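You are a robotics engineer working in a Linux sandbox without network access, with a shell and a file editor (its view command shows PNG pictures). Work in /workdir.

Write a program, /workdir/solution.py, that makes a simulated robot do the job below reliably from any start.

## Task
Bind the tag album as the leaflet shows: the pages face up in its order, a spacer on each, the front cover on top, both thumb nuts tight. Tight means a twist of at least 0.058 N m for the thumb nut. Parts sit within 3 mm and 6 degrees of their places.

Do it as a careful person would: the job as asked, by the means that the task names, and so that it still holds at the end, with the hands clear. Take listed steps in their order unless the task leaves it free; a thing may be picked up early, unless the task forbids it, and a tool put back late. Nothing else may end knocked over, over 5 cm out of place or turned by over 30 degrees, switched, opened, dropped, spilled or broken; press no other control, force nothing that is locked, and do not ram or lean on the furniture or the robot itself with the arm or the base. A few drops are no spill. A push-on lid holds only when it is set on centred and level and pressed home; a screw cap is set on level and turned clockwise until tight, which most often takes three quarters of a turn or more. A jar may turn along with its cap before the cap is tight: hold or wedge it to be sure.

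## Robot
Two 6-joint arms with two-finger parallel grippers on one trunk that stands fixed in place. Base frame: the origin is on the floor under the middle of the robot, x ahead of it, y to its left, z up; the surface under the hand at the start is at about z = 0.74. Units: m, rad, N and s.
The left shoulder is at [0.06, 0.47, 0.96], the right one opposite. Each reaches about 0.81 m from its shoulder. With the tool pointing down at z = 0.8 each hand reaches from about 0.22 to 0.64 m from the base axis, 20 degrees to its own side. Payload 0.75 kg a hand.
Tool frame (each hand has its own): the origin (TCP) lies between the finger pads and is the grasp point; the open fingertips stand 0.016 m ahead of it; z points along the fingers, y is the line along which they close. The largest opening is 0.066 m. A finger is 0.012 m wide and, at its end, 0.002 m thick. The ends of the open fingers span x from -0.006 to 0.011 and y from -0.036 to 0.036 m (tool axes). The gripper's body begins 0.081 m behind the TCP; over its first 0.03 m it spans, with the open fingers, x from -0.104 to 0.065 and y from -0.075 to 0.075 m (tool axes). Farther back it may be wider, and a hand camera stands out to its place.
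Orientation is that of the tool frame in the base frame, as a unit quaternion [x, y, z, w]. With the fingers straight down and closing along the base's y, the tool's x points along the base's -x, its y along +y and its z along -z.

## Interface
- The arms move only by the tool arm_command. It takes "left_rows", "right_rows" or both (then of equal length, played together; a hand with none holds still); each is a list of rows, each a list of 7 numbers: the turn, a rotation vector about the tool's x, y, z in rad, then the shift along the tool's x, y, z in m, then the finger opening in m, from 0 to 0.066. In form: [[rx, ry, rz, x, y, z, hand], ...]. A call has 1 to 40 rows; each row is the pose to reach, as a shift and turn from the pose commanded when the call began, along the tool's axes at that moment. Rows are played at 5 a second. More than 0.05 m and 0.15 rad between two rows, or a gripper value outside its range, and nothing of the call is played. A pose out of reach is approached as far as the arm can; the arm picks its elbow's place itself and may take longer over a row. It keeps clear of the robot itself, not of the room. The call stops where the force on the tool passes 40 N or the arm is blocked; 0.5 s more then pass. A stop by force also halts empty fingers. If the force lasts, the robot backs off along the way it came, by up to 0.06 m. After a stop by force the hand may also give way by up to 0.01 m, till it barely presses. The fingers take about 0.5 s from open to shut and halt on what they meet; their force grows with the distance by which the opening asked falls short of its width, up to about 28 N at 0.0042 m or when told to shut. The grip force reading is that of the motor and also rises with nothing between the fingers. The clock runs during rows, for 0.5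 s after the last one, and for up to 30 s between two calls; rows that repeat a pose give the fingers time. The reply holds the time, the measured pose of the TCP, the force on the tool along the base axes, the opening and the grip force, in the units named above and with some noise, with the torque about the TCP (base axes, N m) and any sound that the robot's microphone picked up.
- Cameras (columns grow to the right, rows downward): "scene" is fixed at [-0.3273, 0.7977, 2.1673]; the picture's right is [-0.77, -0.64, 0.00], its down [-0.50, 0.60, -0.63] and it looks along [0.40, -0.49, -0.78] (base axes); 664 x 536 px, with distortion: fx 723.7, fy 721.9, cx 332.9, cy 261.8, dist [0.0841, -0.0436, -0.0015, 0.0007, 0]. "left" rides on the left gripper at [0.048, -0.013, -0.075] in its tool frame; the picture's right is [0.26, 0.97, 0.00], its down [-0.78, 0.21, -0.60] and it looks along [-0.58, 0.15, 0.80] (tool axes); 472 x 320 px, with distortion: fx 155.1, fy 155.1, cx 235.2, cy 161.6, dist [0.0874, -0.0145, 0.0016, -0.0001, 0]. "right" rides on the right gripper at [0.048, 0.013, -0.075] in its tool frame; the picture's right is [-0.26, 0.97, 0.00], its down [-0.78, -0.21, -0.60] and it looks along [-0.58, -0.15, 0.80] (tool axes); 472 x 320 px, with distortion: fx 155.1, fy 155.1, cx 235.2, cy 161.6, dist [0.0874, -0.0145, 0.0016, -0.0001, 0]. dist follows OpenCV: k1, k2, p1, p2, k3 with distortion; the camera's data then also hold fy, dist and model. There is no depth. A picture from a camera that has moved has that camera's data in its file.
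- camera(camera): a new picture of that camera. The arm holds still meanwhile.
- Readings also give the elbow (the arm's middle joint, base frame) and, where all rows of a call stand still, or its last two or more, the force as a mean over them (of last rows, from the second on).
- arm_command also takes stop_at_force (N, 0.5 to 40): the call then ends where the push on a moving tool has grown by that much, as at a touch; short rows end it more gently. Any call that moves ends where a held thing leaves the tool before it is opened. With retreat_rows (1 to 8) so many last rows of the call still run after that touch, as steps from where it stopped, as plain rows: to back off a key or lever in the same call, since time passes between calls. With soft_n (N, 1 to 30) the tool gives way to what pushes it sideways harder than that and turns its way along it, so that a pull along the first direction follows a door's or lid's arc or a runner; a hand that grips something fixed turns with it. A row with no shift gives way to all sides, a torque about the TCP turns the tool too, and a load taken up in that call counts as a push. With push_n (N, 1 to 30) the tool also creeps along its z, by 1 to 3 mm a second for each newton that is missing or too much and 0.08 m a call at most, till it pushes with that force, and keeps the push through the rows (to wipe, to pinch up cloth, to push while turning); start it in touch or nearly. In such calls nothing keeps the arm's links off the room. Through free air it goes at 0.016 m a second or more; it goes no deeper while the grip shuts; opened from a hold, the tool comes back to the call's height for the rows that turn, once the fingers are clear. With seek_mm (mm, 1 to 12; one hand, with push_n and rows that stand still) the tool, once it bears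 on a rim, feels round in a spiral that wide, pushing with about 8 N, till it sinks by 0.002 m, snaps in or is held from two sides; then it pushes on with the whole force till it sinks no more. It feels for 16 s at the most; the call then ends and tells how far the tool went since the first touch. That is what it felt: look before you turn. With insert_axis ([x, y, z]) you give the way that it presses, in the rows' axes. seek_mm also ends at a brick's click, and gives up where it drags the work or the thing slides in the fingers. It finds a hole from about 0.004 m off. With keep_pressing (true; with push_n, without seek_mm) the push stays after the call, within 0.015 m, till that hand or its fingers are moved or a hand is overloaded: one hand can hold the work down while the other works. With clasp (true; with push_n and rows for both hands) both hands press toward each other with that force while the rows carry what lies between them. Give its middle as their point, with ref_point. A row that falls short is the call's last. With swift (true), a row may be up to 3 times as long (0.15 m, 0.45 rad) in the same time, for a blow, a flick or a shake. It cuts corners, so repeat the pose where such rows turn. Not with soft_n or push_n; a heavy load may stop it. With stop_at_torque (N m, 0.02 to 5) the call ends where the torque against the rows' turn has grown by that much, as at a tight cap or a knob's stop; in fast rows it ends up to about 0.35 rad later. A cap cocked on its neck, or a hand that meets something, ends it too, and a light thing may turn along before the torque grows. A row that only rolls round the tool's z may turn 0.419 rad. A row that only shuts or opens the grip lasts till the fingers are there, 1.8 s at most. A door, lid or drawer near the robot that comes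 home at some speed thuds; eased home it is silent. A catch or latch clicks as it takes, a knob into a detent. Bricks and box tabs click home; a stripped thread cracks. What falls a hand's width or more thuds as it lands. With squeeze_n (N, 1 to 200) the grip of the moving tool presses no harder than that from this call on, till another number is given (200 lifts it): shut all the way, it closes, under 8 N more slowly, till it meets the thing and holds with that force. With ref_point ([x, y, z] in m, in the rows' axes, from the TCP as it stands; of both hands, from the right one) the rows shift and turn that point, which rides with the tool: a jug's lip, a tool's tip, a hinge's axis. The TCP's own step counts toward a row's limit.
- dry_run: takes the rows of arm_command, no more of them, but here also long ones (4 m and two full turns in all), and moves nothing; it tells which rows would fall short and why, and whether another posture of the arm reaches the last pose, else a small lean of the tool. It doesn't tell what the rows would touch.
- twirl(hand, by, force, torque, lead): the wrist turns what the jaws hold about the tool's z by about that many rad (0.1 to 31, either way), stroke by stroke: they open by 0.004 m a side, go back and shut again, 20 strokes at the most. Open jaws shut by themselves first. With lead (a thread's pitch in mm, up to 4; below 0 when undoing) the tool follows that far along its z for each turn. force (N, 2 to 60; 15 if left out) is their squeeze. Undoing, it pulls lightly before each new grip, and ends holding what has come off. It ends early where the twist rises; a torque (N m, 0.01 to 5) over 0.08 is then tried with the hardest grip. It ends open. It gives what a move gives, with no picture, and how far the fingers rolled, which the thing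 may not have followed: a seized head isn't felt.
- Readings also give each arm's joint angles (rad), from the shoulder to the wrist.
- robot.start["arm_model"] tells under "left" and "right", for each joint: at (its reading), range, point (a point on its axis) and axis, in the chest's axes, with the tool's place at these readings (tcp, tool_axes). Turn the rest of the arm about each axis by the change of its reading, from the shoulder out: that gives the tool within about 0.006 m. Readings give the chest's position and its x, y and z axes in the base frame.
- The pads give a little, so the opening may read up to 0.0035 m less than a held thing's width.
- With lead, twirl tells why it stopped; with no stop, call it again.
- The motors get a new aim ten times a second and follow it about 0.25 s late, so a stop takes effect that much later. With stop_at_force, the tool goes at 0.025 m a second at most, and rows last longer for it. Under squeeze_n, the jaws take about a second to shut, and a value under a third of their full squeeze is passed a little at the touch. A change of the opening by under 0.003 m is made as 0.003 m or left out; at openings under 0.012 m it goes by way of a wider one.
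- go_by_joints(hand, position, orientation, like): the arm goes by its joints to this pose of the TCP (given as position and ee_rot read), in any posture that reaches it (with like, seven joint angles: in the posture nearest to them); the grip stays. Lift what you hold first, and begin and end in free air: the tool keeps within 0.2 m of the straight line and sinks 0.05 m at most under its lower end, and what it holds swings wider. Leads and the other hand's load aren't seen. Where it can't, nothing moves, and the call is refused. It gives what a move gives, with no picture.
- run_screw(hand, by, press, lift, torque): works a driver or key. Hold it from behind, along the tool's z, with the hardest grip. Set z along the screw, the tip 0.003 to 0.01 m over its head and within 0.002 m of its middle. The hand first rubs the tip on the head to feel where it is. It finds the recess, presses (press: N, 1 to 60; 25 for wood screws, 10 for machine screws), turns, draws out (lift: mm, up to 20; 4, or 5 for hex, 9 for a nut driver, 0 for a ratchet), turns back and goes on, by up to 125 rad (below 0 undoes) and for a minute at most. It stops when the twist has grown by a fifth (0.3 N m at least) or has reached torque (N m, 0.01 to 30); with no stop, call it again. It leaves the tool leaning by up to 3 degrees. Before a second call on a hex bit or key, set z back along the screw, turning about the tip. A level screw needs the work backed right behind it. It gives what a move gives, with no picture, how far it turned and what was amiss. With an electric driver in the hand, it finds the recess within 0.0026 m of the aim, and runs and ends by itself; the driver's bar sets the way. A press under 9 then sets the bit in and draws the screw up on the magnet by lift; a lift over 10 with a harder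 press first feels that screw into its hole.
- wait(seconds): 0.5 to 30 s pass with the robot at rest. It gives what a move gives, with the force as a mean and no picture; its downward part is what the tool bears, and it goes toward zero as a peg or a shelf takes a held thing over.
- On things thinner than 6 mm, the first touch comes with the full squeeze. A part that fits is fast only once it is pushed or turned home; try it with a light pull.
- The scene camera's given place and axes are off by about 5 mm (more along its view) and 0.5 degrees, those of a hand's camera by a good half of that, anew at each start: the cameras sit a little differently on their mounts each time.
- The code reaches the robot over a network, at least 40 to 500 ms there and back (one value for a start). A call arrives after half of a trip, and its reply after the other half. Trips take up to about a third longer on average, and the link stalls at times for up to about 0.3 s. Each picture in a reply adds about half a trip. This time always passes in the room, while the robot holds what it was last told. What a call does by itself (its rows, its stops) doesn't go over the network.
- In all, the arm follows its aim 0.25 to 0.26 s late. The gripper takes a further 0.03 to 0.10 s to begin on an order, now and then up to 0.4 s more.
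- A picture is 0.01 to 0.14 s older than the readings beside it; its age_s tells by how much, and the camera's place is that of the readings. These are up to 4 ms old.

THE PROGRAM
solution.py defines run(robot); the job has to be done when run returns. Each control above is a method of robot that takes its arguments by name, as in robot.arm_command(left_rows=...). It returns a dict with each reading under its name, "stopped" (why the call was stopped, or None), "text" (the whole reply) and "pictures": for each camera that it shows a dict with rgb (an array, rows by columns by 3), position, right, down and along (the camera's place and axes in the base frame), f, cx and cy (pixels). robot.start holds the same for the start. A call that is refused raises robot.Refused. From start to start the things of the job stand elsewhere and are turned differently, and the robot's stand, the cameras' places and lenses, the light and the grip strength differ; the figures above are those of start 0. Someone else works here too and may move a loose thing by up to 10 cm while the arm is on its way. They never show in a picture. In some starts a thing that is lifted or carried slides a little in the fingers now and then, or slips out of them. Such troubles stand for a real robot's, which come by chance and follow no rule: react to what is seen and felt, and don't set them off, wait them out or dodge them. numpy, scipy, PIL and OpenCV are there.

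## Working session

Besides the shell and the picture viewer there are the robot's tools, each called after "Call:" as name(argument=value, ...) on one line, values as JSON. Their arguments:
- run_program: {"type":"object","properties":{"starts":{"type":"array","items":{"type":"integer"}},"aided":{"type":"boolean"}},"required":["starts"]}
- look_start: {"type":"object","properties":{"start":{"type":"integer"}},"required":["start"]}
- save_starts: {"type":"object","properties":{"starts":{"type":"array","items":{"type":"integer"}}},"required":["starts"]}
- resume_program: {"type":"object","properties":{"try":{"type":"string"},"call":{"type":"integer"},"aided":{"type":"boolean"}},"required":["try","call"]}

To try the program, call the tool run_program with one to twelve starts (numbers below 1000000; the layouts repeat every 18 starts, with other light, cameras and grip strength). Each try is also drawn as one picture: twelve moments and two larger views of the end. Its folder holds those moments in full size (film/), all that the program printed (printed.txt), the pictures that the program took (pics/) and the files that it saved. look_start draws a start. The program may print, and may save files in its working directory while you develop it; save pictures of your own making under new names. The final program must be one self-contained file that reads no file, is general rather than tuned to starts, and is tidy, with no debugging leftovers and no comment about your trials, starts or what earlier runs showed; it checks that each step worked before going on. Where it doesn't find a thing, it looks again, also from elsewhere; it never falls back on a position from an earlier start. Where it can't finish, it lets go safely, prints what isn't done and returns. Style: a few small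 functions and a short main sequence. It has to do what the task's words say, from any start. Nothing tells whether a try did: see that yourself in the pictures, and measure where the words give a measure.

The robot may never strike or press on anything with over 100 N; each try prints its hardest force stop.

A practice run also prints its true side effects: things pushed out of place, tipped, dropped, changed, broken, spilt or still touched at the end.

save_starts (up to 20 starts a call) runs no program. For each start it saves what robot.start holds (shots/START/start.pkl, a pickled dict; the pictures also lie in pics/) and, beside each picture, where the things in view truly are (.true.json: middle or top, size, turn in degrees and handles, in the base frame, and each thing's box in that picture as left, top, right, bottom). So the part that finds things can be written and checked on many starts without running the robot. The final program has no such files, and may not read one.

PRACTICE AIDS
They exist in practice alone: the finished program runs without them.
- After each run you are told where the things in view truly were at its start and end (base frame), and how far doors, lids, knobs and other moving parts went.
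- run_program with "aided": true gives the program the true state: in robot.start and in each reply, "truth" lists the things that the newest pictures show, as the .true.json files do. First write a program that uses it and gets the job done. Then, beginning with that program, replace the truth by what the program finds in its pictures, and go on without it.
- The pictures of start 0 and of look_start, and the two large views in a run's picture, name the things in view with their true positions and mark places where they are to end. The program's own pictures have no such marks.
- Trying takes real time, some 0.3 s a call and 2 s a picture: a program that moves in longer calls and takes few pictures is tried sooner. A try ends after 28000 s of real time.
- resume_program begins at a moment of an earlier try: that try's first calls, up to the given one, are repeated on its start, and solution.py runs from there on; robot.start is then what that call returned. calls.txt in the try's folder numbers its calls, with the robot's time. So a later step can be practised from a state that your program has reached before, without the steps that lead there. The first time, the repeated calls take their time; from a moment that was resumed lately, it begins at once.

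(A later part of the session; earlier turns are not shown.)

Call:
resume_program(try="035_start13", call=731, aided=true)

```text
start 13: the program ran to its end; ended at 1506 s after 39 calls; force stops 0; side effects: none; picture: runs/036_start13/film.png
truly, at the start (base frame, m): back cover middle [0.488, -0.025, 0.767], turned 173.0 degrees; album page middle [0.526, 0.291, 0.76], turned -91.0 degrees; spine spacer middle [0.323, 0.166, 0.758], turned -91.0 degrees; album page middle [0.325, -0.33, 0.76], turned -90.0 degrees; spine spacer middle [0.423, 0.163, 0.758], turned -91.0 degrees; album page middle [0.326, 0.296, 0.76], turned -91.0 degrees; spine spacer middle [0.523, 0.161, 0.758], turned -91.0 degrees; album page middle [0.425, -0.33, 0.76], turned -90.0 degrees; spine spacer middle [0.325, -0.2, 0.758], turned -90.0 degrees; album page middle [0.426, 0.293, 0.76], turned -91.0 degrees; spine spacer middle [0.425, -0.2, 0.758], turned -90.0 degrees; front cover middle [0.525, -0.33, 0.757], turned -90.0 degrees; thumb nut middle [0.516, -0.191, 0.755], turned 89.0 degrees; thumb nut middle [0.552, -0.205, 0.755], turned 90.0 degrees; cover board middle [0.425, -0.295, 0.748], turned -90.0 degrees; page board middle [0.425, 0.258, 0.748], turned -91.0 degrees
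truly, at the end (base frame, m): back cover middle [0.269, 0.051, 0.767], turned 54.0 degrees; album page middle [0.269, 0.05, 0.746], turned 54.0 degrees; spine spacer middle [0.236, 0.004, 0.748], turned -126.0 degrees; album page middle [0.27, 0.051, 0.754], turned 54.0 degrees; spine spacer middle [0.236, 0.005, 0.77], turned -126.0 degrees; album page middle [0.269, 0.052, 0.761], turned 54.0 degrees; spine spacer middle [0.236, 0.005, 0.763], turned -125.0 degrees; album page middle [0.268, 0.052, 0.769], turned 55.0 degrees; spine spacer middle [0.235, 0.006, 0.778], turned -125.0 degrees; album page middle [0.268, 0.052, 0.776], turned 55.0 degrees; spine spacer middle [0.236, 0.005, 0.755], turned 54.0 degrees; front cover middle [0.269, 0.052, 0.782], turned 54.0 degrees; thumb nut middle [0.516, -0.191, 0.755], turned 89.0 degrees; thumb nut middle [0.25, -0.005, 0.79], turned 27.0 degrees; page board middle [0.425, 0.258, 0.748], turned -91.0 degrees; cover board middle [0.425, -0.295, 0.748], turned -90.0 degrees
start q 0.00 Tz 0.01 w 0.0269 g 0.0 nut [0.311, -0.016, 0.79] 98.0 alb 83.0 rel 15.0
0.07 stopped in row 4 ( q 0.26 Tz -0.03 w 0.0164 g 17.2 nut [0.313, -0.02, 0.79] 96.0 alb 85.0 rel 11.0
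0.07 None q 0.94 Tz 0.02 w 0.0168 g 27.1 nut [0.313, -0.019, 0.79] 72.0 alb 84.0 rel -12.0
0.10 None q 0.94 Tz 0.01 w 0.0161 g 27.3 nut [0.311, -0.018, 0.79] 58.0 alb 84.0 rel -26.0
0.13 None q 0.93 Tz 0.14 w 0.0164 g 27.5 nut [0.309, -0.018, 0.79] 56.0 alb 82.0 rel -26.0
0.16 None q 0.94 Tz 0.16 w 0.0164 g 27.4 nut [0.307, -0.018, 0.79] 54.0 alb 81.0 rel -27.0
0.20 None q 0.94 Tz 0.11 w 0.0157 g 26.7 nut [0.305, -0.018, 0.79] 53.0 alb 80.0 rel -27.0
0.25 stopped in row 7 ( q 0.92 Tz -0.01 w 0.0 g 21.3 nut [0.25, -0.005, 0.79] 27.0 alb 54.0 rel -27.0
0.30 None q 0.94 Tz 0.04 w 0.0 g 21.6 nut [0.25, -0.005, 0.79] 27.0 alb 54.0 rel -27.0
```

```bash
cd /workdir; ls; wc -l src/*.py; cat src/a_geo.py src/b_parts.py
```

```text
R.txt
__pycache__
ba.pkl
ba.py
build.py
col.pkl
ctl.py
dbg.py
dev.py
ds.py
ev.sh
final.py
fv.py
kin.py
lib.py
main_dev.py
mk.sh
mont.py
pics
plot.py
runs
shots
solution.py
src
start0
t1.py
t1.txt
t10.py
t11.py
t12.py
t13.py
t14.py
t15.py
t16.py
t17.py
t18.py
t19.py
t2.py
t20.py
t21.py
t22.py
t23.py
t24.py
t25.py
t26.py
t27.py
t28.py
t29.py
t3.py
t30.py
t31.py
t32.py
t33.py
t34.py
t35.py
t36.py
t37.py
t38.py
t39.py
t4.py
t40.py
t41.py
t42.py
t43.py
t5.py
t6.py
t7.py
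t8.py
t9.py
tv.sh
v
vis0.py
   59 src/a_geo.py
   38 src/b_parts.py
  179 src/c_view.py
  194 src/d_arm.py
  151 src/e_world.py
  114 src/f_survey.py
  202 src/g_grasp.py
  259 src/h_bind.py
   16 src/m_dbg.py
   13 src/z_main.py
 1225 total
from itertools import chain, islice, product

import cv2
import numpy as np
from numpy.linalg import inv, norm
from scipy.ndimage import map_coordinates
from scipy.spatial import ConvexHull
from scipy.spatial.transform import Rotation

MM = 0.001
TABLE, BOARD, RISER = 0.740, 0.748, 0.756


# ---------------------------------------------------------------- geometry

def pose(shift=(0, 0, 0), turn=(0, 0, 0)):
    T = np.eye(4)
    T[:3, :3] = cv2.Rodrigues(np.array(turn, float))[0]
    T[:3, 3] = shift
    return T


def flat(x=0.0, y=0.0, z=0.0, yaw=0.0):
    return pose((x, y, z), (0, 0, yaw))


def up(height):
    return pose((0, 0, height))


def nudge(step):
    return pose(step[:3], step[3:])


def twist(T):
    return np.r_[T[:3, 3], Rotation.from_matrix(T[:3, :3]).as_rotvec()]


def carry(T, points):
    return points @ T[:3, :3].T + T[:3, 3]


def heading(T):
    return np.arctan2(T[1, 0], T[0, 0])


def slope(function, size, step=1e-5):
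    """Value and numerical Jacobian of a function at zero."""
    value = function(np.zeros(size))
    return value, np.stack([(function(d) - value) / step for d in np.eye(size) * step], -1)


def block(x0, x1, half_width, depth=0.0):
    return np.array([(x, y, z) for x in (x0, x1) for y in (-half_width, half_width) for z in (0, -depth)]) * MM


def lathe(y, *rings):
    angles = np.arange(24) * np.pi / 12
    return np.array([(r * np.cos(a), y + r * np.sin(a), z) for r, z in rings for a in angles]) * MM


# ---------------------------------------------------------------- the parts

class Shape:
    """A part's frame lies on its top face between the holes, with x towards the free end."""

    def __init__(self, body, label=None, holes=True):
        self.body, self.label = body, label
        self.middle = np.r_[body.mean(0)[:2], 0]
        self.radius = norm(body[:, :2] - self.middle[:2], axis=1).max()
        self.thick = -body[:, 2].min()
        gaps = [lathe(y, (3.5, 0), (3.5, -self.thick / MM)) for y in (-17, 17) if holes] + ([] if label is None else [label])
        self.pieces = [(body, 1)] + [(gap, -1) for gap in gaps]


PAGE = Shape(block(-10, 116, 29, 2.25), block(14, 76, 23.1))
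FRONT = Shape(block(-10, 125, 29, 3), block(17, 122, 26.1))
BACK = Shape(block(-10, 125, 29, 3), block(19.2, 121.1, 24.9), holes=False)
SPACER = Shape(block(-9, 9, 29, 5))
NUT = Shape(lathe(0, (6.5, 0), (9, -3), (9, -13.5)), holes=False)
POST = 0.051
BOOK = block(-13, 128, 32, 62) + (0, 0, 0.059)
FINGER = np.array([(8.8, 0, 15.7), (8.8, 1.5, 15.7), (-1.15, 0, 15.7), (-1.15, 1.5, 15.7),
                   (14.9, 0, -14), (14.9, 13.7, -14), (-11.15, 2.6, -14), (-11.15, 13.7, -14)]) * MM
TIPS = np.array([3, 0, 15.7]) * MM
PALM = np.array(list(product(np.linspace(-104, 65, 9), np.linspace(-75, 75, 7), [-75]))) * MM

# log(red / green), log(blue / green), log brightness over the surroundings
COLOURS = {"pink": (0.33, 0.03, 0.15), "yellow": (0.15, -0.68, 0.03), "green": (-0.16, -0.24, -0.03),
           "blue": (-0.16, 0.15, 0.04), "purple": (0.20, 0.26, 0.05), "teal": (-0.33, -0.04, -0.2),
           "brown": (0.30, -0.20, -0.48), "brass": (0.30, -0.88, -0.45), "white": (0.04, -0.10, 0.3),
           "board": (0.15, -0.28, 0.15), "table": (0.26, -0.38, -0.05), "black": (0.1, -0.1, -1.6)}


def post(y, height):
    """What shows of a post above a stack of that height, in the back cover's frame."""
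    return lathe(y / MM, (1.7, POST / MM), (2.5, POST / MM - 0.8), (2.5, max(height / MM, 30))), 1
```

```bash
cd /workdir; cat src/c_view.py src/d_arm.py
```

```text
# ---------------------------------------------------------------- pictures

ROUGH = np.diag([0.005, 0.005, 0.003, 0.02, 0.02, 0.06]) ** 2


def fingers(opening):
    return [(FINGER + (0, opening / 2, 0)) * (1, side, 1) for side in (-1, 1)]


class View:
    """One picture of a hand's camera. Poses given to it are in the camera's frame."""

    def __init__(self, shot):
        self.shot, self.screens = shot, []
        rgb = np.asarray(shot["rgb"], np.float32)
        self.light = (rgb / 255) ** 2.2
        light = np.log(cv2.GaussianBlur(rgb, (0, 0), 0.6) + 8)
        bright = light.mean(-1)
        lit = (bright > 4.0).astype(np.float32)
        around = cv2.blur(bright * lit + 0.005, (91, 91)) / cv2.blur(lit + 0.001, (91, 91))
        look = np.stack([light[..., 0] - light[..., 1], light[..., 2] - light[..., 1], bright - around], -1)
        scale = np.float32((0.09, 0.1, 0.3))
        odds = np.float32(list(COLOURS.values())) / scale
        odds = np.moveaxis(look / scale @ odds.T - (odds ** 2).sum(1) / 2, -1, 0)
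        odds = np.exp(odds - odds.max(0))
        self.maps = dict(zip(COLOURS, odds / odds.sum(0)))
        self.maps["yellow"] += self.maps["brass"]
        self.maps["loose nut"] = self.maps["yellow"] + self.maps["teal"]  # a nut on a cover, real or drawn, does not stand out

    def pixels(self, points):
        depth = np.maximum(points[..., 2], 1e-3)
        x, y = points[..., 0] / depth, points[..., 1] / depth
        k1, k2, p1, p2, k3 = self.shot["dist"]
        r = np.minimum(x * x + y * y, 4.0)
        grow = 1 + r * (k1 + r * (k2 + r * k3))
        return np.stack([self.shot["f"] * (x * grow + 2 * p1 * x * y + p2 * (r + 2 * x * x)) + self.shot["cx"],
                         self.shot["fy"] * (y * grow + p1 * (r + 2 * y * y) + 2 * p2 * x * y) + self.shot["cy"]], -1)

    def screen(self, corners):
        """Notes a convex body that hides what lies behind it."""
        if corners[:, 2].min() > 0:
            self.screens.append(ConvexHull(corners[:, :2] / corners[:, 2:]).equations)

    def shows(self, points, margin=3):
        rays = points / np.maximum(points[..., 2:], 1e-3)
        at = self.pixels(points)
        free = ((at > margin) & (at < np.array(self.light.shape[1::-1]) - margin)).all(-1)
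        for sides in self.screens:
            free &= (rays @ sides.T).max(-1) > margin / self.shot["f"]
        return free

    def sample(self, image, at):
        if image.ndim == 3:
            return np.stack([self.sample(image[..., c], at) for c in range(3)], -1)
        return map_coordinates(image, (at[..., 1], at[..., 0]), order=1, mode="nearest")

    def outline(self, T, piece, sense):
        """Points on the outline of a convex piece, their pixels, and the normals that lead off the part."""
        corners = carry(T, piece)
        rays = corners[:, :2] / np.maximum(corners[:, 2:], 1e-3)
        ring = cv2.convexHull(rays.astype(np.float32), returnPoints=False)[:, 0]
        ring = np.r_[ring, ring[0]]
        length = np.r_[0, np.cumsum(norm(np.diff(rays[ring], axis=0), axis=1))] * self.shot["f"]
        marks = np.linspace(0, length[-1], int(np.clip(length[-1] / 2.5, 8, 160)), endpoint=False)
        points = np.stack([np.interp(marks + np.c_[[-1.5, 0, 1.5]], length, piece[ring, i], period=length[-1])
                           for i in range(3)], -1)
        before, at, after = self.pixels(carry(T, points))
        along = after - before
        smooth = norm(along, axis=1) > 0.92 * (norm(at - before, axis=1) + norm(after - at, axis=1))
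        normals = sense * along[:, ::-1] * (1, -1) / (norm(along, axis=1)[:, None] + 1e-9)
        points = points[1]
        if sense < 0:  # what shows through a hole is bounded by the rims opposite to its outer outline
            points[:, 2] = piece[:, 2].min() - points[:, 2]
        keep = smooth & self.shows(carry(T, points))
        return points[keep], self.pixels(carry(T, points[keep])), normals[keep]

    def edges(self, at, normals, colour, reach):
        """How far along each normal the part's colour ends, and whether there is a clear edge."""
        steps = np.arange(-reach - 2, reach + 2.1, 0.5)
        line = at[:, None] + normals[:, None] * steps[:, None]
        aside = normals[:, None, ::-1] * (0.7, -0.7)
        light = (self.sample(self.light, line + aside) + self.sample(self.light, line - aside)) / 2
        like = self.sample(self.maps[colour], line)
        jump = norm(light[:, 5:-1] - light[:, 1:-5], axis=-1)
        inner = jump[:, 1:-1]
        contrast = inner / np.sqrt((light[:, 6:-2] + light[:, 2:-6]).mean(-1) + 1e-3)
        worth = np.sqrt(contrast) * (0.3 + np.maximum(like[:, :-8] - like[:, 8:], -0.25))
        worth *= (inner >= jump[:, :-2]) * (inner >= jump[:, 2:]) * np.exp(-0.5 * (steps[4:-4] / reach) ** 2)
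        rows, best = np.arange(len(at)), worth.argmax(1)
        a, b, c = (jump[rows, best + k] for k in range(3))
        offset = steps[4:-4][best] + 0.25 * (c - a) / np.maximum(2 * b - a - c, 1e-6)
        return offset, (worth[rows, best] > 0) & (contrast[rows, best] > 0.055)

    def fit(self, T, pieces, colour, prior, spread, reaches=(4, 3, 2, 2)):
        """Lays outlines on the picture's edges. Gives the pose, what the edges alone tell, and their support."""
        for reach in reaches:
            points, at, normals = (np.concatenate(p) for p in zip(*(self.outline(T, *piece) for piece in pieces)))
            if len(points) < 8:
                return None
            offset, clear = self.edges(at, normals, colour, reach)
            J = slope(lambda d: (self.pixels(carry(T @ nudge(d), points)) * normals).sum(1), 6)[1]
            step, firm = np.zeros(6), inv(spread)
            for scale in (reach, reach / 2, reach / 4, reach / 4):
                weight = clear / (1 + ((offset - J @ step) / scale) ** 2) / 0.7 ** 2
                known, pull = J.T @ (J * weight[:, None]), J.T @ (weight * offset)
                step = np.linalg.solve(known + firm, pull + firm @ twist(inv(T) @ prior))
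            T = T @ nudge(step)
        good = clear & (np.abs(offset - J @ step) < 0.9)
        self.last = (at + normals * offset[:, None], at + normals * (J @ step)[:, None], good, normals, points, T, pieces, colour, list(self.screens), {k: v for k, v in self.shot.items() if k != 'rgb'})
        return T, known, pull - known @ step, good.mean()

    def locate(self, T, thing, reach, swing, thorough=False):
        """A thing's pose close to a guess, and how well its colour and its edges bear that out."""
        shift, score = match([(self, T)], thing.shape, thing.colour, reach, swing)
        if score < 0.25 * in_sight(self, T, thing.shape):
            return None, score, 0.0
        shifts = [shift, flat()] + [flat(x, y) for x, y in product((-0.005, 0, 0.005), repeat=2) if (x or y) and thorough]
        found, support = self.best_fit([T @ shift for shift in shifts], thing.shape, thing.colour, ROUGH)
        return found, score, support

    def best_fit(self, starts, shape, colour, spread):
        """The best supported fit from several starting poses, the likeliest first, and its support."""
        best = (None, 0.0)
        for T in starts:
            found = self.fit(T, shape.pieces, colour, T, spread)
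            if found and found[3] > 1.08 * best[1]:
                best = (found[0], found[3])
            if best[1] > 0.85:
                break
        return best


def in_sight(view, T, shape):
    """The share of a shape that a picture shows from close enough."""
    points = carry(T, shape.middle + (shape.body - shape.middle) * np.linspace(0.2, 1, 5)[:, None, None])
    return view.shows(points).mean() if points[..., 2].min() > 0.01 and points[..., 2].mean() < 0.33 else 0.0


def match(sights, shape, colour, reach, swing, taken=()):
    """The shift (within reach along x and y) and turn (within swing) that best lay a shape on its colour.

    Each sight is a picture with the same unshifted pose as it lies before that camera. Taken are bodies,
    in that pose's frame, that account for the colour where they lie.
    """
    cell = max(np.max(reach) / 250, shape.radius / 50, 0.7 * MM)
    size, span = int((shape.radius + 5 * MM) / cell), (np.ones(2) * reach / cell).astype(int)
    x, y = np.meshgrid(*(np.arange(-size - n, size + n + 1) * cell for n in span))
    plane, total, weights = np.stack([x, y, 0 * x], -1), 0, 1e-6
    for view, T in sights:
        points = carry(T, plane + shape.middle - (0, 0, shape.thick / 2))
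        like = view.maps[colour] - (0 if shape.label is None else 0.5 * view.maps["white"])
        weight = view.shows(points, 1) / norm(points, axis=-1) ** 4
        total, weights = total + weight * view.sample(like, view.pixels(points)), weights + weight
    like, window = (total / weights).astype(np.float32), plane[span[1]:-span[1], span[0]:-span[0]]
    for body in taken:
        corners = cv2.convexHull(((body - shape.middle)[:, :2] / cell + span + size).round().astype(np.int32))
        cv2.fillConvexPoly(like, corners, 0)
        cv2.polylines(like, [corners], True, 0, int(0.008 / cell))
    steps = 0 if shape is NUT else int(swing * shape.radius / (2 * cell))
    best = (-np.inf,)
    for yaw in np.arange(-steps, steps + 1) * swing / max(steps, 1):
        scores = cv2.matchTemplate(like, stencil(shape, carry(flat(yaw=-yaw), window)), cv2.TM_CCORR)
        _, score, _, place = cv2.minMaxLoc(scores)
        best = max(best, (score, *(place - span) * cell, yaw))
    score, dx, dy, yaw = best
    return pose(shape.middle) @ flat(dx, dy, 0, yaw) @ pose(-shape.middle), score


def stencil(shape, points):
    """Weights that favour a shape's face and count against its label and its surroundings."""
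    def beyond(box):
        return (np.abs(points + shape.middle - box.mean(0)) - np.ptp(box, axis=0) / 2)[..., :2].max(-1)

    out = norm(points, axis=-1) - shape.radius if shape is NUT else beyond(shape.body)
    against = [(out > MM) & (out < 5 * MM)] + ([] if shape.label is None else [beyond(shape.label) < 0])
    face = (out < 0) & (shape.label is None or beyond(shape.label) > 3.2 * MM)
    return (face / face.sum() - sum(a / a.sum() for a in against) / len(against)).astype(np.float32)


# ---------------------------------------------------------------- the arms

JOINTS, STEERING = [0, 1, 3, 4, 5, 6], [0, 1, 4, 5]
DROOP = np.array([0, -12, 4, 0, -4, 0]) * 1e-3
FRICTION = np.array([2.5, 17, 8.5, 3, 3.5, 3.5]) * 1e-3
DOWN = np.diag([-1.0, 1, -1, 1])
OPEN = 0.066
# errors of an arm: joint zeros, sag under its weight, local remainder, camera mount
ERRORS = np.r_[0.02, 0.02, 0.02, 0.04, 0.04, 0.05, 0.04, 0.04, 0.05, [0.0012] * 3, [0.005] * 3, [0.004] * 3, [0.005] * 3]
LOCAL = slice(9, 15)


class Trouble(Exception):
    """A step that cannot be done."""


class Arm:
    """Joint readings on one side, true poses on the other, and the errors that lie between them."""

    def __init__(self, robot, side, errors):
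        self.robot, self.side, self.errors = robot, side, errors
        start, model = robot.start, robot.start["arm_model"][side]
        self.rest, self.limits, self.axes, self.points = (np.array(model[key])[JOINTS]
                                                          for key in ("at", "range", "axis", "point"))
        self.points += start["chest position"]
        self.axes /= norm(self.axes, axis=1)[:, None]
        self.tool = pose(np.add(model["tcp"], start["chest position"]),
                         Rotation.from_matrix(np.transpose(model["tool_axes"])).as_rotvec())
        self.lead, self.friction, self.grip, self.load = DROOP.copy(), FRICTION.copy(), OPEN, None
        self.read(start)
        shot = start["pictures"][side]
        lens = pose(shot["position"], Rotation.from_matrix(np.c_[shot["right"], shot["down"], shot["along"]]).as_rotvec())
        self.lens = inv(self.forward(self.q)) @ lens

    def forward(self, q):
        T = np.eye(4)
        for axis, point, angle in zip(self.axes, self.points, q - self.rest):
            joint = pose(turn=axis * angle)
            joint[:3, 3] = point - joint[:3, :3] @ point
            T = T @ joint
        return T @ self.tool

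    def hand(self, q=None, errors=None):
        """True pose of the tool."""
        q, e = self.q if q is None else q, self.errors if errors is None else errors
        upper, fore, tool = np.sin(np.cumsum(q[[1, 2, 4]]) + (0.2, 0, 0)) * (0.3, 0.3, 0.2)
        bend = e[:6].copy()
        bend[[1, 2, 4]] += e[6:9] * (upper + 0.6 * fore + 0.25 * tool - 0.35, fore + 0.4 * tool - 0.25, tool)
        T = self.forward(q + bend)
        return pose(T[:3, 3] + e[9:12], e[12:15]) @ pose(-T[:3, 3]) @ T

    def mount(self, errors=None):
        e = self.errors if errors is None else errors
        return pose(e[15:18]) @ self.lens @ pose(turn=e[18:21])

    def before(self, errors=None):
        """Turns poses in the room into poses before the camera."""
        return inv(self.hand(errors=errors) @ self.mount(errors))

    def held(self):
        """Pose of the held thing in the tool's frame. It is kept as the camera saw it."""
        return self.mount() @ self.load

    def solve(self, goal, q, model=None):
        model, q = model or self.hand, np.array(q, float)
        for _ in range(25):
            miss, J = slope(lambda d: twist(inv(goal) @ model(q + d)), 6)
            step = np.linalg.solve(J.T @ J + 1e-7 * np.eye(6), J.T @ miss)
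            q -= step / max(1, 2 * np.abs(step).max())
            if np.abs(miss).max() < 1e-3:
                break
        return q

    def reading(self, key):
        return self.reply[f"{self.side}_{key}"]

    def read(self, reply):
        self.reply = reply
        told = pose(self.reading("position"), Rotation.from_quat(self.reading("ee_rot")).as_rotvec())
        self.q = self.solve(told, np.array(self.reading("joint angles"))[JOINTS], self.forward)
        self.width = self.reading("width")

    def plan(self, goal, spare=0.0):
        """Joint readings for a true pose, or None if it is out of reach or leaves less to spare at the limits."""
        wrist = carry(goal, np.array([0, 0, -0.2])) - self.points[1]
        if norm(wrist) > 0.612 - 0.06 * spare:
            return None
        bearing = np.arctan2(wrist[1], wrist[0]) * self.axes[0, 2]
        seed = np.array([bearing, 0.5, 1.5, 0, 1.1, 0])
        seed[5] = -heading(inv(self.hand(seed)) @ goal)
        q = self.solve(goal, seed)
        q[5] = (q[5] + np.pi) % (2 * np.pi) - np.pi
        inside = (np.minimum(q - self.limits[:, 0], self.limits[:, 1] - q) > 0.04 + 0.4 * spare).all()
        return q if inside and q[2] > 0.35 + spare and q[4] > 0.1 + spare and norm(twist(inv(goal) @ self.hand(q))) < 1e-3 else None

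    def eased(self, goal):
        """Joint readings for a true pose, with the tool leaning a little where it must, or None."""
        across = np.cross((0, 0, 1), goal[:3, 3] - self.points[1])
        tips = carry(goal, TIPS)
        for lean in (0, -0.04, 0.04, -0.08, 0.08, -0.15, 0.15):
            q = self.plan(pose(tips, lean * across / norm(across)) @ pose(-tips) @ goal)
            if q is not None:
                return q
        return None

    def command(self, rows, **options):
        reply = self.robot.arm_command(**{self.side + "_rows": [[*map(float, row), self.grip] for row in rows]}, **options)
        self.read(reply)
        return reply["stopped"]

    def drive(self, path, pace=0.004):
        """Follows joint readings. Before a joint sets off, its aim takes up the friction that it has to overcome."""
        start, last, lead, way = self.q, self.q, self.lead, np.zeros(6)
        band = self.friction * (1, 0.4 + 0.85 * np.sin(path[-1][1] + 0.2), 1, 1, 1, 1)
        aims = [last + lead]
        for q in path:
            moving = np.abs(q - last) > 4e-4
            way = np.where(moving, np.sign(q - last), way)
            lead, before, last = np.where(moving, DROOP + way * band, lead), last, np.where(moving, q, last)
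            for aim in [before + lead, last + lead][len(aims) > 1:]:
                step = twist(inv(self.forward(aims[-1])) @ self.forward(aim))
                rows = max(norm(step[:3]) / min(0.045, 1.5 * pace), norm(step[3:]) / 0.14)
                aims += list(np.linspace(aims[-1], aim, 2 + int(rows))[1:])
        aims += aims[-1:] * 2
        for first in range(0, len(aims) - 1, 30):
            base = inv(self.forward(aims[first]))
            stopped = self.command([np.roll(twist(base @ self.forward(aim)), 3) for aim in aims[first + 1:first + 31]])
            if stopped:
                self.lead = DROOP.copy()
                return stopped
        turned = (way * (self.lead - DROOP) < 0) & (np.abs(last - start) < 0.1)
        self.friction = np.clip(self.friction + 0.15 * turned * way * (last - self.q), FRICTION * 0.4, FRICTION * 1.8)
        moved = way * (self.q - start) > 1e-3
        self.lead = np.where(moved, lead, np.clip(aims[-1] - self.q, DROOP - band, DROOP + band))
        return None

    def move(self, goal, pace=0.025):
        """Takes the tool to a true pose along a straight line, slowing down towards the end."""
        here, end = self.hand()[:3, 3], self.eased(goal)
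        if end is None:
            raise Trouble(f"the {self.side} hand cannot reach {goal[:3, 3].round(3)}")
        goal = self.hand(end)
        length = norm(goal[:3, 3] - here) + 1e-6
        longest, shares = min(pace / length, 0.12 / (np.abs(end - self.q).max() + 1e-6)), [1.0]
        while shares[0] > 0:
            shares.insert(0, shares[0] - min(longest, 0.003 / length + 0.7 * (1 - shares[0])))
        path = []
        for share in shares[1:]:
            q = self.q + share * (end - self.q)
            T = self.hand(q)
            T[:3, 3] = here + share * (goal[:3, 3] - here)
            path.append(self.solve(T, q))
        return self.drive(path, min(pace, 0.004 + length / 4))

    def miss(self, goal, held, q=None):
        """How far something held is from a level goal: along the room's axes, and about the vertical."""
        T = self.hand(q) @ held
        return np.r_[T[:3, 3] - goal[:3, 3], heading(T @ inv(goal))]

    def sink(self, goal, held, depth):
        """A short step down that steers towards the line over a goal. The elbow, which sticks, is left alone."""
        miss, J = slope(lambda d: self.miss(goal, held, self.q + d), 6)
        step = np.zeros(6)
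        step[STEERING] = np.linalg.solve(J[:, STEERING], -np.r_[0.65 * miss[:2], depth, 0.5 * miss[3]])
        return self.drive([self.q + step])

    def glide(self, goal, held, depth, within=0.003):
        """Sinks until something held is that far below a goal or goes no deeper. Astray, it does not pass the goal."""
        stalls = 0
        for _ in range(30):
            miss = self.miss(goal, held)
            note('   glide', miss * 1e3)
            if miss[2] < -depth or stalls > 2 or self.reading("wrist_force")[2] > 10:
                return
            if norm(miss[:2]) > within and 0 < miss[2] < 0.004:
                self.sink(goal, held, -0.004 * (miss[2] < 1.2 * MM))
            else:
                self.sink(goal, held, min(0.0025, miss[2] + depth + 0.0012))
                stalls = stalls + 1 if miss[2] - 0.5 * MM < self.miss(goal, held)[2] < 0.003 else 0

    def relax(self):
        """Aims at the middle of the joints' dead bands, where the arm does not creep."""
        step = twist(inv(self.forward(self.q + self.lead)) @ self.forward(self.q + DROOP))
        self.command([np.roll(step, 3)] * 2)
        self.lead = DROOP.copy()

    def holding(self):
        return self.load is not None and self.width > MM

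    def fingers_to(self, opening, squeeze=12):
        self.grip = opening
        self.command(np.zeros((3, 6)), squeeze_n=squeeze)
```

```bash
cd /workdir; cat src/e_world.py src/f_survey.py
```

```text
# ---------------------------------------------------------------- what is known of the room

LYING = [0.03, 0.03, 0.0003, 0.002, 0.002, 0.2]
STRAYED = [0.03, 0.03, 0.006, 0.05, 0.05, 0.2]
PLAY = np.diag([0.0006, 0.0006, 0.0006, 0.01, 0.02, 0.025]) ** 2


class Thing:
    """A part. Once on the posts, it lies at a known height over its base, the back cover."""

    def __init__(self, name, shape, colour):
        self.name, self.shape, self.colour = name, shape, colour
        self.pose, self.slot, self.base, self.height = None, None, self, 0.0

    def where(self):
        return None if self.base.pose is None else self.base.pose @ up(self.height)


class World:
    """A Kalman filter over both arms' errors and the poses of the things."""

    def __init__(self, robot, things):
        self.robot, self.things, size = robot, things, len(ERRORS)
        self.arms = [Arm(robot, side, np.zeros(size)) for side in ("left", "right")]
        self.album, self.stack, self.bare = things[0], things[:1], [0.017, -0.017]
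        for i, arm in enumerate(self.arms):
            arm.slot, arm.seen_from = np.arange(size) + i * size, arm.q
        for i, thing in enumerate(things):
            thing.slot = np.arange(6) + 2 * size + 6 * i
        self.forget()

    def forget(self):
        self.spread = np.diag(np.r_[ERRORS, ERRORS, np.zeros(6 * len(self.things))] ** 2)
        for thing in self.things:
            thing.pose = None

    def place(self, thing, T, doubt=LYING):
        thing.pose = T
        self.spread[thing.slot] = self.spread[:, thing.slot] = 0
        self.spread[thing.slot, thing.slot] = np.square(doubt)

    def loosen(self, thing, shift, turn):
        self.spread[thing.slot, thing.slot] += np.square([shift, shift, 0, 0, 0, turn])

    def loose(self):
        return [thing for thing in self.things if thing.pose is not None and thing is not self.album]

    def view(self, arm, shot=None):
        view = View(shot or self.robot.camera(camera=arm.side)["pictures"][arm.side])
        keep, local = np.exp(-0.03 - norm(arm.q - arm.seen_from) / 0.8), arm.slot[LOCAL]
        arm.errors[LOCAL] *= keep
        self.spread[local] *= keep
        self.spread[:, local] *= keep
        self.spread[local, local] += (1 - keep ** 2) * ERRORS[LOCAL] ** 2
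        arm.seen_from = arm.q
        for finger in fingers(arm.width):
            view.screen(carry(inv(arm.mount()), np.r_[finger[:4], finger[:4] + 2.2 * (finger[4:] - finger[:4])]))
        return view

    def absorb(self, view, slots, predict, start, pieces, colour, needed, play=1e-10 * np.eye(6), **options):
        """Fits outlines near their predicted pose and, given enough support, learns from the fit."""
        def linear(change):
            T = predict(change)
            H = slope(lambda d: twist(inv(T) @ predict(change + d)), len(slots))[1]
            return T, H, H @ self.spread[np.ix_(slots, slots)] @ H.T + play

        change = np.zeros(len(self.spread))
        prior, H, spread = linear(change[slots])
        found = view.fit(start, pieces, colour, prior, spread, **options)
        self.last = (found, prior, spread)
        if found is None or found[3] < needed:
            return False
        T, known, pull, _ = found
        for _ in range(3):
            guess, H, spread = linear(change[slots])
            link, damp = self.spread[:, slots] @ H.T, inv(np.eye(6) + known @ spread)
            change = link @ damp @ (pull + known @ (twist(inv(guess) @ T) + H @ change[slots]))
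        self.spread -= link @ damp @ known @ link.T
        self.spread = (self.spread + self.spread.T) / 2
        for arm in self.arms:
            arm.errors += change[arm.slot]
        for thing in self.things:
            if thing.pose is not None:
                thing.pose = thing.pose @ nudge(change[thing.slot])
        return True

    def see_fingers(self, arm, shots):
        """The open fingers' silhouette, which all pictures share, tells how the camera sits."""
        rgb = np.median([shot["rgb"] for shot in shots], 0)
        grey = rgb.mean(-1, keepdims=True)
        view = View(dict(shots[0], rgb=rgb * (grey > 0.6 * np.median(grey[:80]))))
        return self.absorb(view, arm.slot, lambda d: inv(arm.mount(arm.errors + d)), inv(arm.mount()),
                           [(finger, 1) for finger in fingers(arm.width)], "black", 0.4, reaches=(16, 12, 8, 4, 2, 2))

    def seen(self, arm, thing):
        """The thing's pose before the arm's camera, as a function of changes in the arm's errors and its pose."""
        def predict(d):
            return arm.before(arm.errors + d[:-6]) @ thing.base.pose @ nudge(d[-6:]) @ up(thing.height)
        return np.r_[arm.slot, thing.base.slot], predict

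    def see(self, arm, view, thing, reach=0.012, swing=0.12, steady=False):
        """Looks for a thing close to where it is thought to be. Unless steady, it may have been shifted."""
        T, shape = arm.before() @ thing.where(), thing.shape
        share = in_sight(view, T, shape)
        self.last = None; self.score = (share, 0)
        if share < (0.55 if steady else 0.2):
            return False
        found, score, support = view.locate(T, thing, reach, swing, not steady)
        self.score = (share, score)
        if support < 0.55:
            return False
        if not steady:
            self.loosen(thing.base, 0.5 * MM + norm((inv(T) @ found)[:2, 3]), 0.01 + abs(heading(inv(T) @ found)))
        options = {} if thing.base is thing else {"play": PLAY}
        return self.absorb(view, *self.seen(arm, thing), found, shape.pieces, thing.colour, 0.55, **options)

    def see_album(self, arm, view):
        """The top layer tells roughly where the posts are, their own outlines tell it exactly."""
        top = self.stack[-1]
        ok = self.see(arm, view, top); dbg('top', self, view)
        if not ok:
            return False
        if self.bare:
            self.absorb(view, *self.seen(arm, self.album), arm.before() @ self.album.pose,
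                        [post(y, top.height) for y in self.bare], "brass", 0.4, reaches=(3, 2, 2)); dbg('posts', self, view)
        return True

    def search(self, sights, thing, levels, middle=(0.45, 0), reach=(0.22, 0.5), slack=0.015, doubt=LYING):
        """Looks for a thing in a whole area, in pictures given with the room as it lies before their cameras."""
        shape, colour = thing.shape, "loose nut" if thing.shape is NUT else thing.colour
        taken = [carry(other.where(), other.shape.body) for other in self.things
                 if other.base is not thing.base and other.where() is not None and other.colour == thing.colour]
        self.place(thing.base, None)
        for _ in range(4):
            finds = []
            for start in (flat(*middle, level + shape.thick) @ pose(-shape.middle) for level in levels):
                shift, score = match([(view, before @ start) for view, before in sights], shape, colour, reach, np.pi,
                                     [carry(inv(start), body) for body in taken])
                finds.append((score, start @ shift))
            score, T = max(finds, key=lambda find: find[0])
            self.score = score
            if score < 0.35:
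                break
            if any(in_sight(view, before @ T, shape) > 0.55 and score + view.locate(before @ T, thing, slack, 0.2)[2] > 1.25
                   for view, before in sights):
                self.place(thing.base, T @ up(-thing.height), doubt)
                return True
            taken.append(carry(T, shape.body))
        return False


# ---------------------------------------------------------------- finding the parts

ORDER = ["pink", "yellow", "green", "blue", "purple"]
PARKED = (0.36, 0.34, 0.93, 0)
LOOKOUTS = [(0.36, 0.24, 0.92, 0), (0.47, 0.28, 0.90, 0), (0.45, 0.33, 0.90, -1.57), (0.48, 0.20, 0.89, -1.57),
            (0.42, 0.16, 0.90, 1.2), (0.41, 0.07, 0.90, 0), (0.31, 0.11, 0.90, -1.57)]


def over(arm, x, y, z, yaw):
    """A pose with the fingers down, given for the left arm and mirrored for the right."""
    side = np.sign(arm.points[0, 1])
    return flat(x, y * side, z, yaw * side) @ DOWN


def park(arm):
    rise(arm, 0.87)
    arm.move(over(arm, *PARKED), pace=0.04)


def rise(arm, height):
    here = arm.hand()
    if here[2, 3] < height - 0.005:
        arm.move(pose((0, 0, height - here[2, 3])) @ here)


def survey(world):
    """Pictures from several places teach the arms' errors; a second pass over them then finds all parts."""
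    sights = []
    for arm in world.arms:
        park(arm)
    for arm in world.arms:
        for lookout in LOOKOUTS:
            arm.move(over(arm, *lookout), pace=0.04)
            sights.append((arm, arm.reply, world.robot.camera(camera=arm.side)["pictures"][arm.side]))
        park(arm)
    learn(world, sights)
    corners = np.concatenate([carry(thing.pose, thing.shape.body) for thing in world.loose()])
    world.boards = [corners[side * corners[:, 1] > 0] for side in (1, -1)]
    world.edge = corners[:, 0].min() - 0.02


def learn(world, sights):
    now = [arm.reply for arm in world.arms]
    pages = [thing for thing in world.things if thing.shape is PAGE]
    for wanted, reach in ((pages, 0.04), (world.things, 0.015)):
        views = []
        for arm, reply, shot in sights:
            arm.read(reply)
            views.append((world.view(arm, shot), arm.before()))
        world.forget()
        for thing in wanted:
            level = {NUT: BOARD, BACK: TABLE}.get(thing.shape, RISER)
            world.search(views, thing, [level], reach=(0.22, 0.16 if thing.shape is BACK else 0.5), slack=reach)
        for arm in world.arms:
            world.see_fingers(arm, [shot for taker, _, shot in sights if taker is arm])
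        for arm, reply, shot in sights:
            arm.read(reply)
            view = world.view(arm, shot)
            for thing in wanted:
                if thing.pose is not None:
                    world.see(arm, view, thing, reach, 0.2, steady=True)
    for arm, reply in zip(world.arms, now):
        arm.read(reply)


def find(world, thing):
    """Searches anew for a thing that is not where it was, from one lookout after another."""
    if thing is world.album:
        thing = [layer for layer in world.stack if layer.shape is not SPACER][-1]
    last = thing.where()
    lookouts = [(arm, over(arm, *lookout)) for arm in world.arms for lookout in LOOKOUTS]
    if last is not None:
        lookouts.sort(key=lambda pair: norm(carry(pair[1], np.array([-0.02, 0, 0.16])) - last[:3, 3]))
    thing.base.pose = None
    lying = thing.base is world.album
    levels = [TABLE + BACK.thick + thing.height - thing.shape.thick] if lying else [TABLE, BOARD, RISER]
    for arm, lookout in lookouts:
        make_way(world, arm)
        arm.grip = OPEN
        arm.move(lookout, pace=0.04)
        view = world.view(arm)
        see_others(world, arm, view)
        if world.album.pose is not None:
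            view.screen(carry(arm.before() @ world.album.pose, BOOK))
        found = world.search([(view, arm.before())], thing, levels, lookout[:2, 3], 0.18, doubt=LYING if lying else STRAYED)
        note('find', thing.name, found, world.score)
        if found and world.see(arm, view, thing):
            return
        thing.base.pose = None
    raise Trouble(f"the {thing.name} is nowhere to be seen")


def make_way(world, arm):
    """Parks the other arm and lifts this one clear of everything."""
    for other in world.arms:
        if other is not arm and norm(other.hand()[:3, 3] - over(other, *PARKED)[:3, 3]) > 0.03:
            park(other)
    rise(arm, 0.84)


def see_others(world, arm, view, but=None):
    for thing in world.loose():
        if thing is not but:
            world.see(arm, view, thing, 0.005, 0.06, steady=True)


def parts():
    """All parts in the order in which they are bound."""
    things = [Thing("back cover", BACK, "teal")]
    for colour in ORDER:
        things += [Thing(colour + " page", PAGE, colour), Thing("spacer", SPACER, "brown")]
    return things + [Thing("front cover", FRONT, "teal")] + [Thing("thumb nut", NUT, "yellow") for _ in range(2)]
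```

```bash
cd /workdir; cat src/g_grasp.py
```

```text
# ---------------------------------------------------------------- taking and setting down

ASIDE = 0.018
AROUND = np.arange(12) * np.pi / 6


def hold_at(x, z, yaw=0.0, lean=0.0, y=0.0, pad=0.003):
    """A tool pose in a part's frame, with the middle of the fingertips at (x, y, z)."""
    return flat(x, y, z, yaw) @ pose(turn=(0, lean, 0)) @ DOWN @ pose((-pad, 0, -0.0157 - 0.005 * abs(np.sin(lean))))


def grasps(world, thing, final):
    """Tool poses in the thing's frame with the widths they close on, best first. Final ones serve to thread it."""
    shape = thing.shape
    for lean in sorted(np.arange(-4, 5) * 0.15, key=lambda lean: abs(lean - 0.35 * (final and shape is SPACER))):
        if shape is BACK:
            low = max(0.027, world.stack[-1].height + 0.003)
            yield from ((hold_at(0, low, yaw, lean), 0.039) for yaw in (np.pi, 0) if len(world.bare) == 2)
            yield from ((hold_at(0, low, yaw, lean, y), 0.005) for yaw in AROUND for y in world.bare)
        elif shape is NUT and not (final and lean):
            yield from ((hold_at(0, -0.0105, yaw, lean, pad=0), 0.018) for yaw in AROUND)
        elif shape is SPACER:
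            yield from ((hold_at(0, -0.0062, yaw, lean), 0.058) for yaw in (0, np.pi) if -0.2 - 0.3 * (not final) < lean < 0.5)
            yield from ((hold_at(0, -0.0062, yaw, lean), 0.018) for yaw in (np.pi / 2, -np.pi / 2) if not final)
        elif shape is not NUT:
            yield hold_at(0.025, -0.0035 - shape.thick, 0, lean), 0.058
            yield from [] if final else [(hold_at(0.055, -0.0035 - shape.thick, np.pi, lean), 0.058)]


def aside(tool):
    """Shifts a tool pose far enough for its camera to see what lay under the held thing."""
    return pose(-ASIDE * np.r_[tool[:2, 0], 0] / norm(tool[:2, 0])) @ tool


def reaches(arm, tool, heights=(0, 0.06)):
    return all(arm.plan(up(height) @ tool, 0.2) is not None for height in heights)


def obstacles(world, thing):
    """The corners of all things but this one, the album taken as high as its posts."""
    bodies = [carry(other.pose, other.shape.body) for other in world.loose() if other is not thing]
    if thing is not world.album and world.album.pose is not None:
        bodies.append(carry(world.album.pose, BOOK))
    return bodies


def apart(points, bodies, gap):
    """Whether points stay that far from all bodies in plan, or that far above them."""
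    return all((np.maximum((np.c_[points[:, :2], np.ones(len(points))] @ ConvexHull(body[:, :2]).equations.T).max(1),
                           points[:, 2] - body[:, 2].max()) > gap).all() for body in bodies)


def room_for(tool, width, bodies):
    return apart(carry(tool, np.concatenate([PALM, *fingers(min(OPEN, width + 0.02))])), bodies, 0.003)


def holds(world, thing, start, final):
    """The hands, grasps and widths with which a thing can be taken up from a pose."""
    arms, bodies = sorted(world.arms, key=lambda arm: norm(arm.points[1] - start[:3, 3])), obstacles(world, thing)
    for grasp, width in grasps(world, thing, final):
        for arm in roles(world, world.album.pose)[1:] if final and thing.shape is NUT else arms:
            if reaches(arm, start @ grasp) and room_for(start @ grasp, width, bodies):
                yield arm, grasp, width


def way(world, thing, options, goal, final):
    """The first of these holds that brings a thing to a goal, with the turn by which it may end otherwise."""
    for arm, grasp, width in options:
        turns = [0, np.pi][:1 + (thing.shape is SPACER)]
        for turn in AROUND[:1 if final else None] - heading(grasp @ DOWN) if thing.shape is NUT else turns:
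            end = goal @ flat(yaw=turn) @ grasp
            if reaches(arm, end) and (reaches(arm, aside(end)) if final else room_for(end, width, obstacles(world, thing))):
                return arm, grasp, width, flat(yaw=turn)
    return None


def route(world, thing, goal, final):
    """A way to the goal, or else a way to a free spot on the table from which there is one, and that spot."""
    direct = way(world, thing, holds(world, thing, thing.pose, final), goal, final)
    if direct:
        return *direct, None
    options = list(holds(world, thing, thing.pose, False))
    yaws = [0] if thing.shape is NUT else AROUND + heading(thing.pose) % AROUND[1] - np.pi
    for spot in islice(spots(world, thing, yaws, (0.42, 0.1 * np.sign(thing.pose[1, 3]), 0)), 500 * bool(options)):
        first = way(world, thing, options, spot, False)
        if first and way(world, thing, holds(world, thing, spot, final), goal, final):
            return *first, spot
    raise Trouble(f"the {thing.name} lies out of reach")


def spots(world, thing, yaws, near):
    """Free places for a thing on the table between the boards, the nearest first."""
    bodies, corners = world.boards + obstacles(world, thing), thing.shape.body
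    outline = np.linspace(corners, np.roll(corners, len(corners) // 2, 0), 5).reshape(-1, 3)
    grid = product(np.arange(0.22, 0.56, 0.01), np.arange(-0.2, 0.2, 0.01), yaws)
    for x, y, yaw in sorted(grid, key=lambda place: norm(np.subtract(place, near) * (1, 1, 0.05))):
        spot = flat(x, y, TABLE + thing.shape.thick, yaw)
        own = carry(spot, outline)
        if own[:, 0].min() > world.edge and apart(own * (1, 1, 0), bodies, 0.036):
            yield spot


def look(world, arm, thing):
    view = world.view(arm)
    if thing is world.album:
        return world.see_album(arm, view)
    found = world.see(arm, view, thing); dbg(thing.name, world, view)
    if found:
        see_others(world, arm, view, thing)
    return found


def in_hand(arm, view, thing):
    """Measures anew how a held thing lies in the fingers, and tells whether it is there."""
    held, round_ = arm.held(), thing.shape is NUT
    slipped = lambda d: pose(TIPS) @ nudge(d) @ pose(-TIPS) @ held
    link = slope(lambda d: twist(inv(held) @ slipped(d)), 6)[1]
    doubt = link @ np.diag([0.0008, 0.001, 0.003, 0.02, 0.02 if round_ else 0.1, 0.02]) ** 2 @ link.T
    slips = [(0, 0), (0.004, 0), (-0.004, 0)] + [(0, pitch) for pitch in (0.15, -0.15, 0.3, -0.3) if not round_]
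    guesses = (inv(arm.mount()) @ slipped(np.array([0, 0, z, 0, pitch, 0])) for z, pitch in slips)
    starts = (T @ shift for T in guesses for shift in (flat(), match([(view, T)], thing.shape, thing.colour, 0.012, 0.06)[0]))
    found, support = view.best_fit(chain([arm.gripped], starts), thing.shape, thing.colour, doubt)
    note('in hand', thing.name, support, None if found is None else twist(inv(arm.gripped) @ found) * 1e3); dbg('held', None, view)
    if support > 0.55:
        arm.load = found
        view.screen(carry(found, thing.shape.body))
    return support > 0.55


def close_in(world, arm, thing, grasp, heights=(0.06, 0.03, 0.013), within=0.002):
    """Brings the open fingers to a grasp in steps, looking at each. Tells whether the thing is between them."""
    for height in heights:
        for _ in range(4):
            if arm.eased(up(height) @ thing.where() @ grasp) is None:
                return False
            arm.move(up(height) @ thing.where() @ grasp)
            if not look(world, arm, thing):
                return False
            if norm(arm.miss(thing.where(), inv(grasp))[:2]) < 0.002 + 0.1 * height:
                break
    arm.glide(thing.where(), inv(grasp), -0.6 * MM, within)
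    return look(world, arm, thing) and norm(arm.miss(thing.where(), inv(grasp))[:3]) < 0.005


def take(world, arm, thing, grasp, width):
    """Grips a thing and lifts it. Tells whether it is in the hand."""
    make_way(world, arm)
    arm.grip = min(OPEN, width + 0.02)
    if not close_in(world, arm, thing, grasp):
        return False
    note('take', thing.name, arm.side, twist(inv(thing.pose @ grasp) @ arm.hand()) * 1e3)
    arm.fingers_to(0.0, 12 if thing.shape in (PAGE, FRONT) else 25)
    arm.load = arm.gripped = arm.before() @ thing.pose
    arm.taken = thing, thing.pose
    note('width', arm.width * 1e3)
    if abs(arm.width - width) < 0.005:
        arm.move(up(0.055) @ arm.hand(), pace=0.01)
        if arm.holding() and in_hand(arm, world.view(arm), thing):
            world.place(thing, None)
            return True
        if arm.holding():
            arm.move(thing.pose @ grasp, pace=0.01)
    let_go(arm, width + 0.02)
    return False


def let_go(arm, opening=OPEN):
    arm.fingers_to(min(opening, OPEN))
    arm.load = None
    arm.move(up(0.06) @ arm.hand(), pace=0.01)


def set_down(world, arm, thing, spot):
    """Sets a held thing down. If it has left the hand on the way, it is to be sought anew."""
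    rise(arm, 0.815)
    if arm.holding():
        arm.move(up(max(0.02, 0.81 - spot[2, 3])) @ spot @ inv(arm.held()))
    if arm.holding():
        in_hand(arm, world.view(arm), thing)
        arm.move(up(0.012) @ spot @ inv(arm.held()))
        arm.glide(spot, arm.held(), 0)
    note('set down', thing.name, arm.holding())
    world.place(thing, spot if arm.holding() else None)
    let_go(arm, arm.width + 0.02)


def fetch(world, thing, goal, final):
    """Gets a thing into a hand that reaches the goal with it, if need be by way of a free spot on the table."""
    for _ in range(8):
        if thing.pose is None:
            find(world, thing)
        arm, grasp, width, turn, spot = route(world, thing, goal, final)
        note('plan', thing.name, arm.side, width, twist(grasp @ DOWN)[3:], spot is not None and twist(spot))
        if not take(world, arm, thing, grasp, width):
            find(world, thing)
        elif spot is None:
            return arm, turn
        else:
            set_down(world, arm, thing, spot @ turn)
    raise Trouble(f"the {thing.name} cannot be picked up")
```

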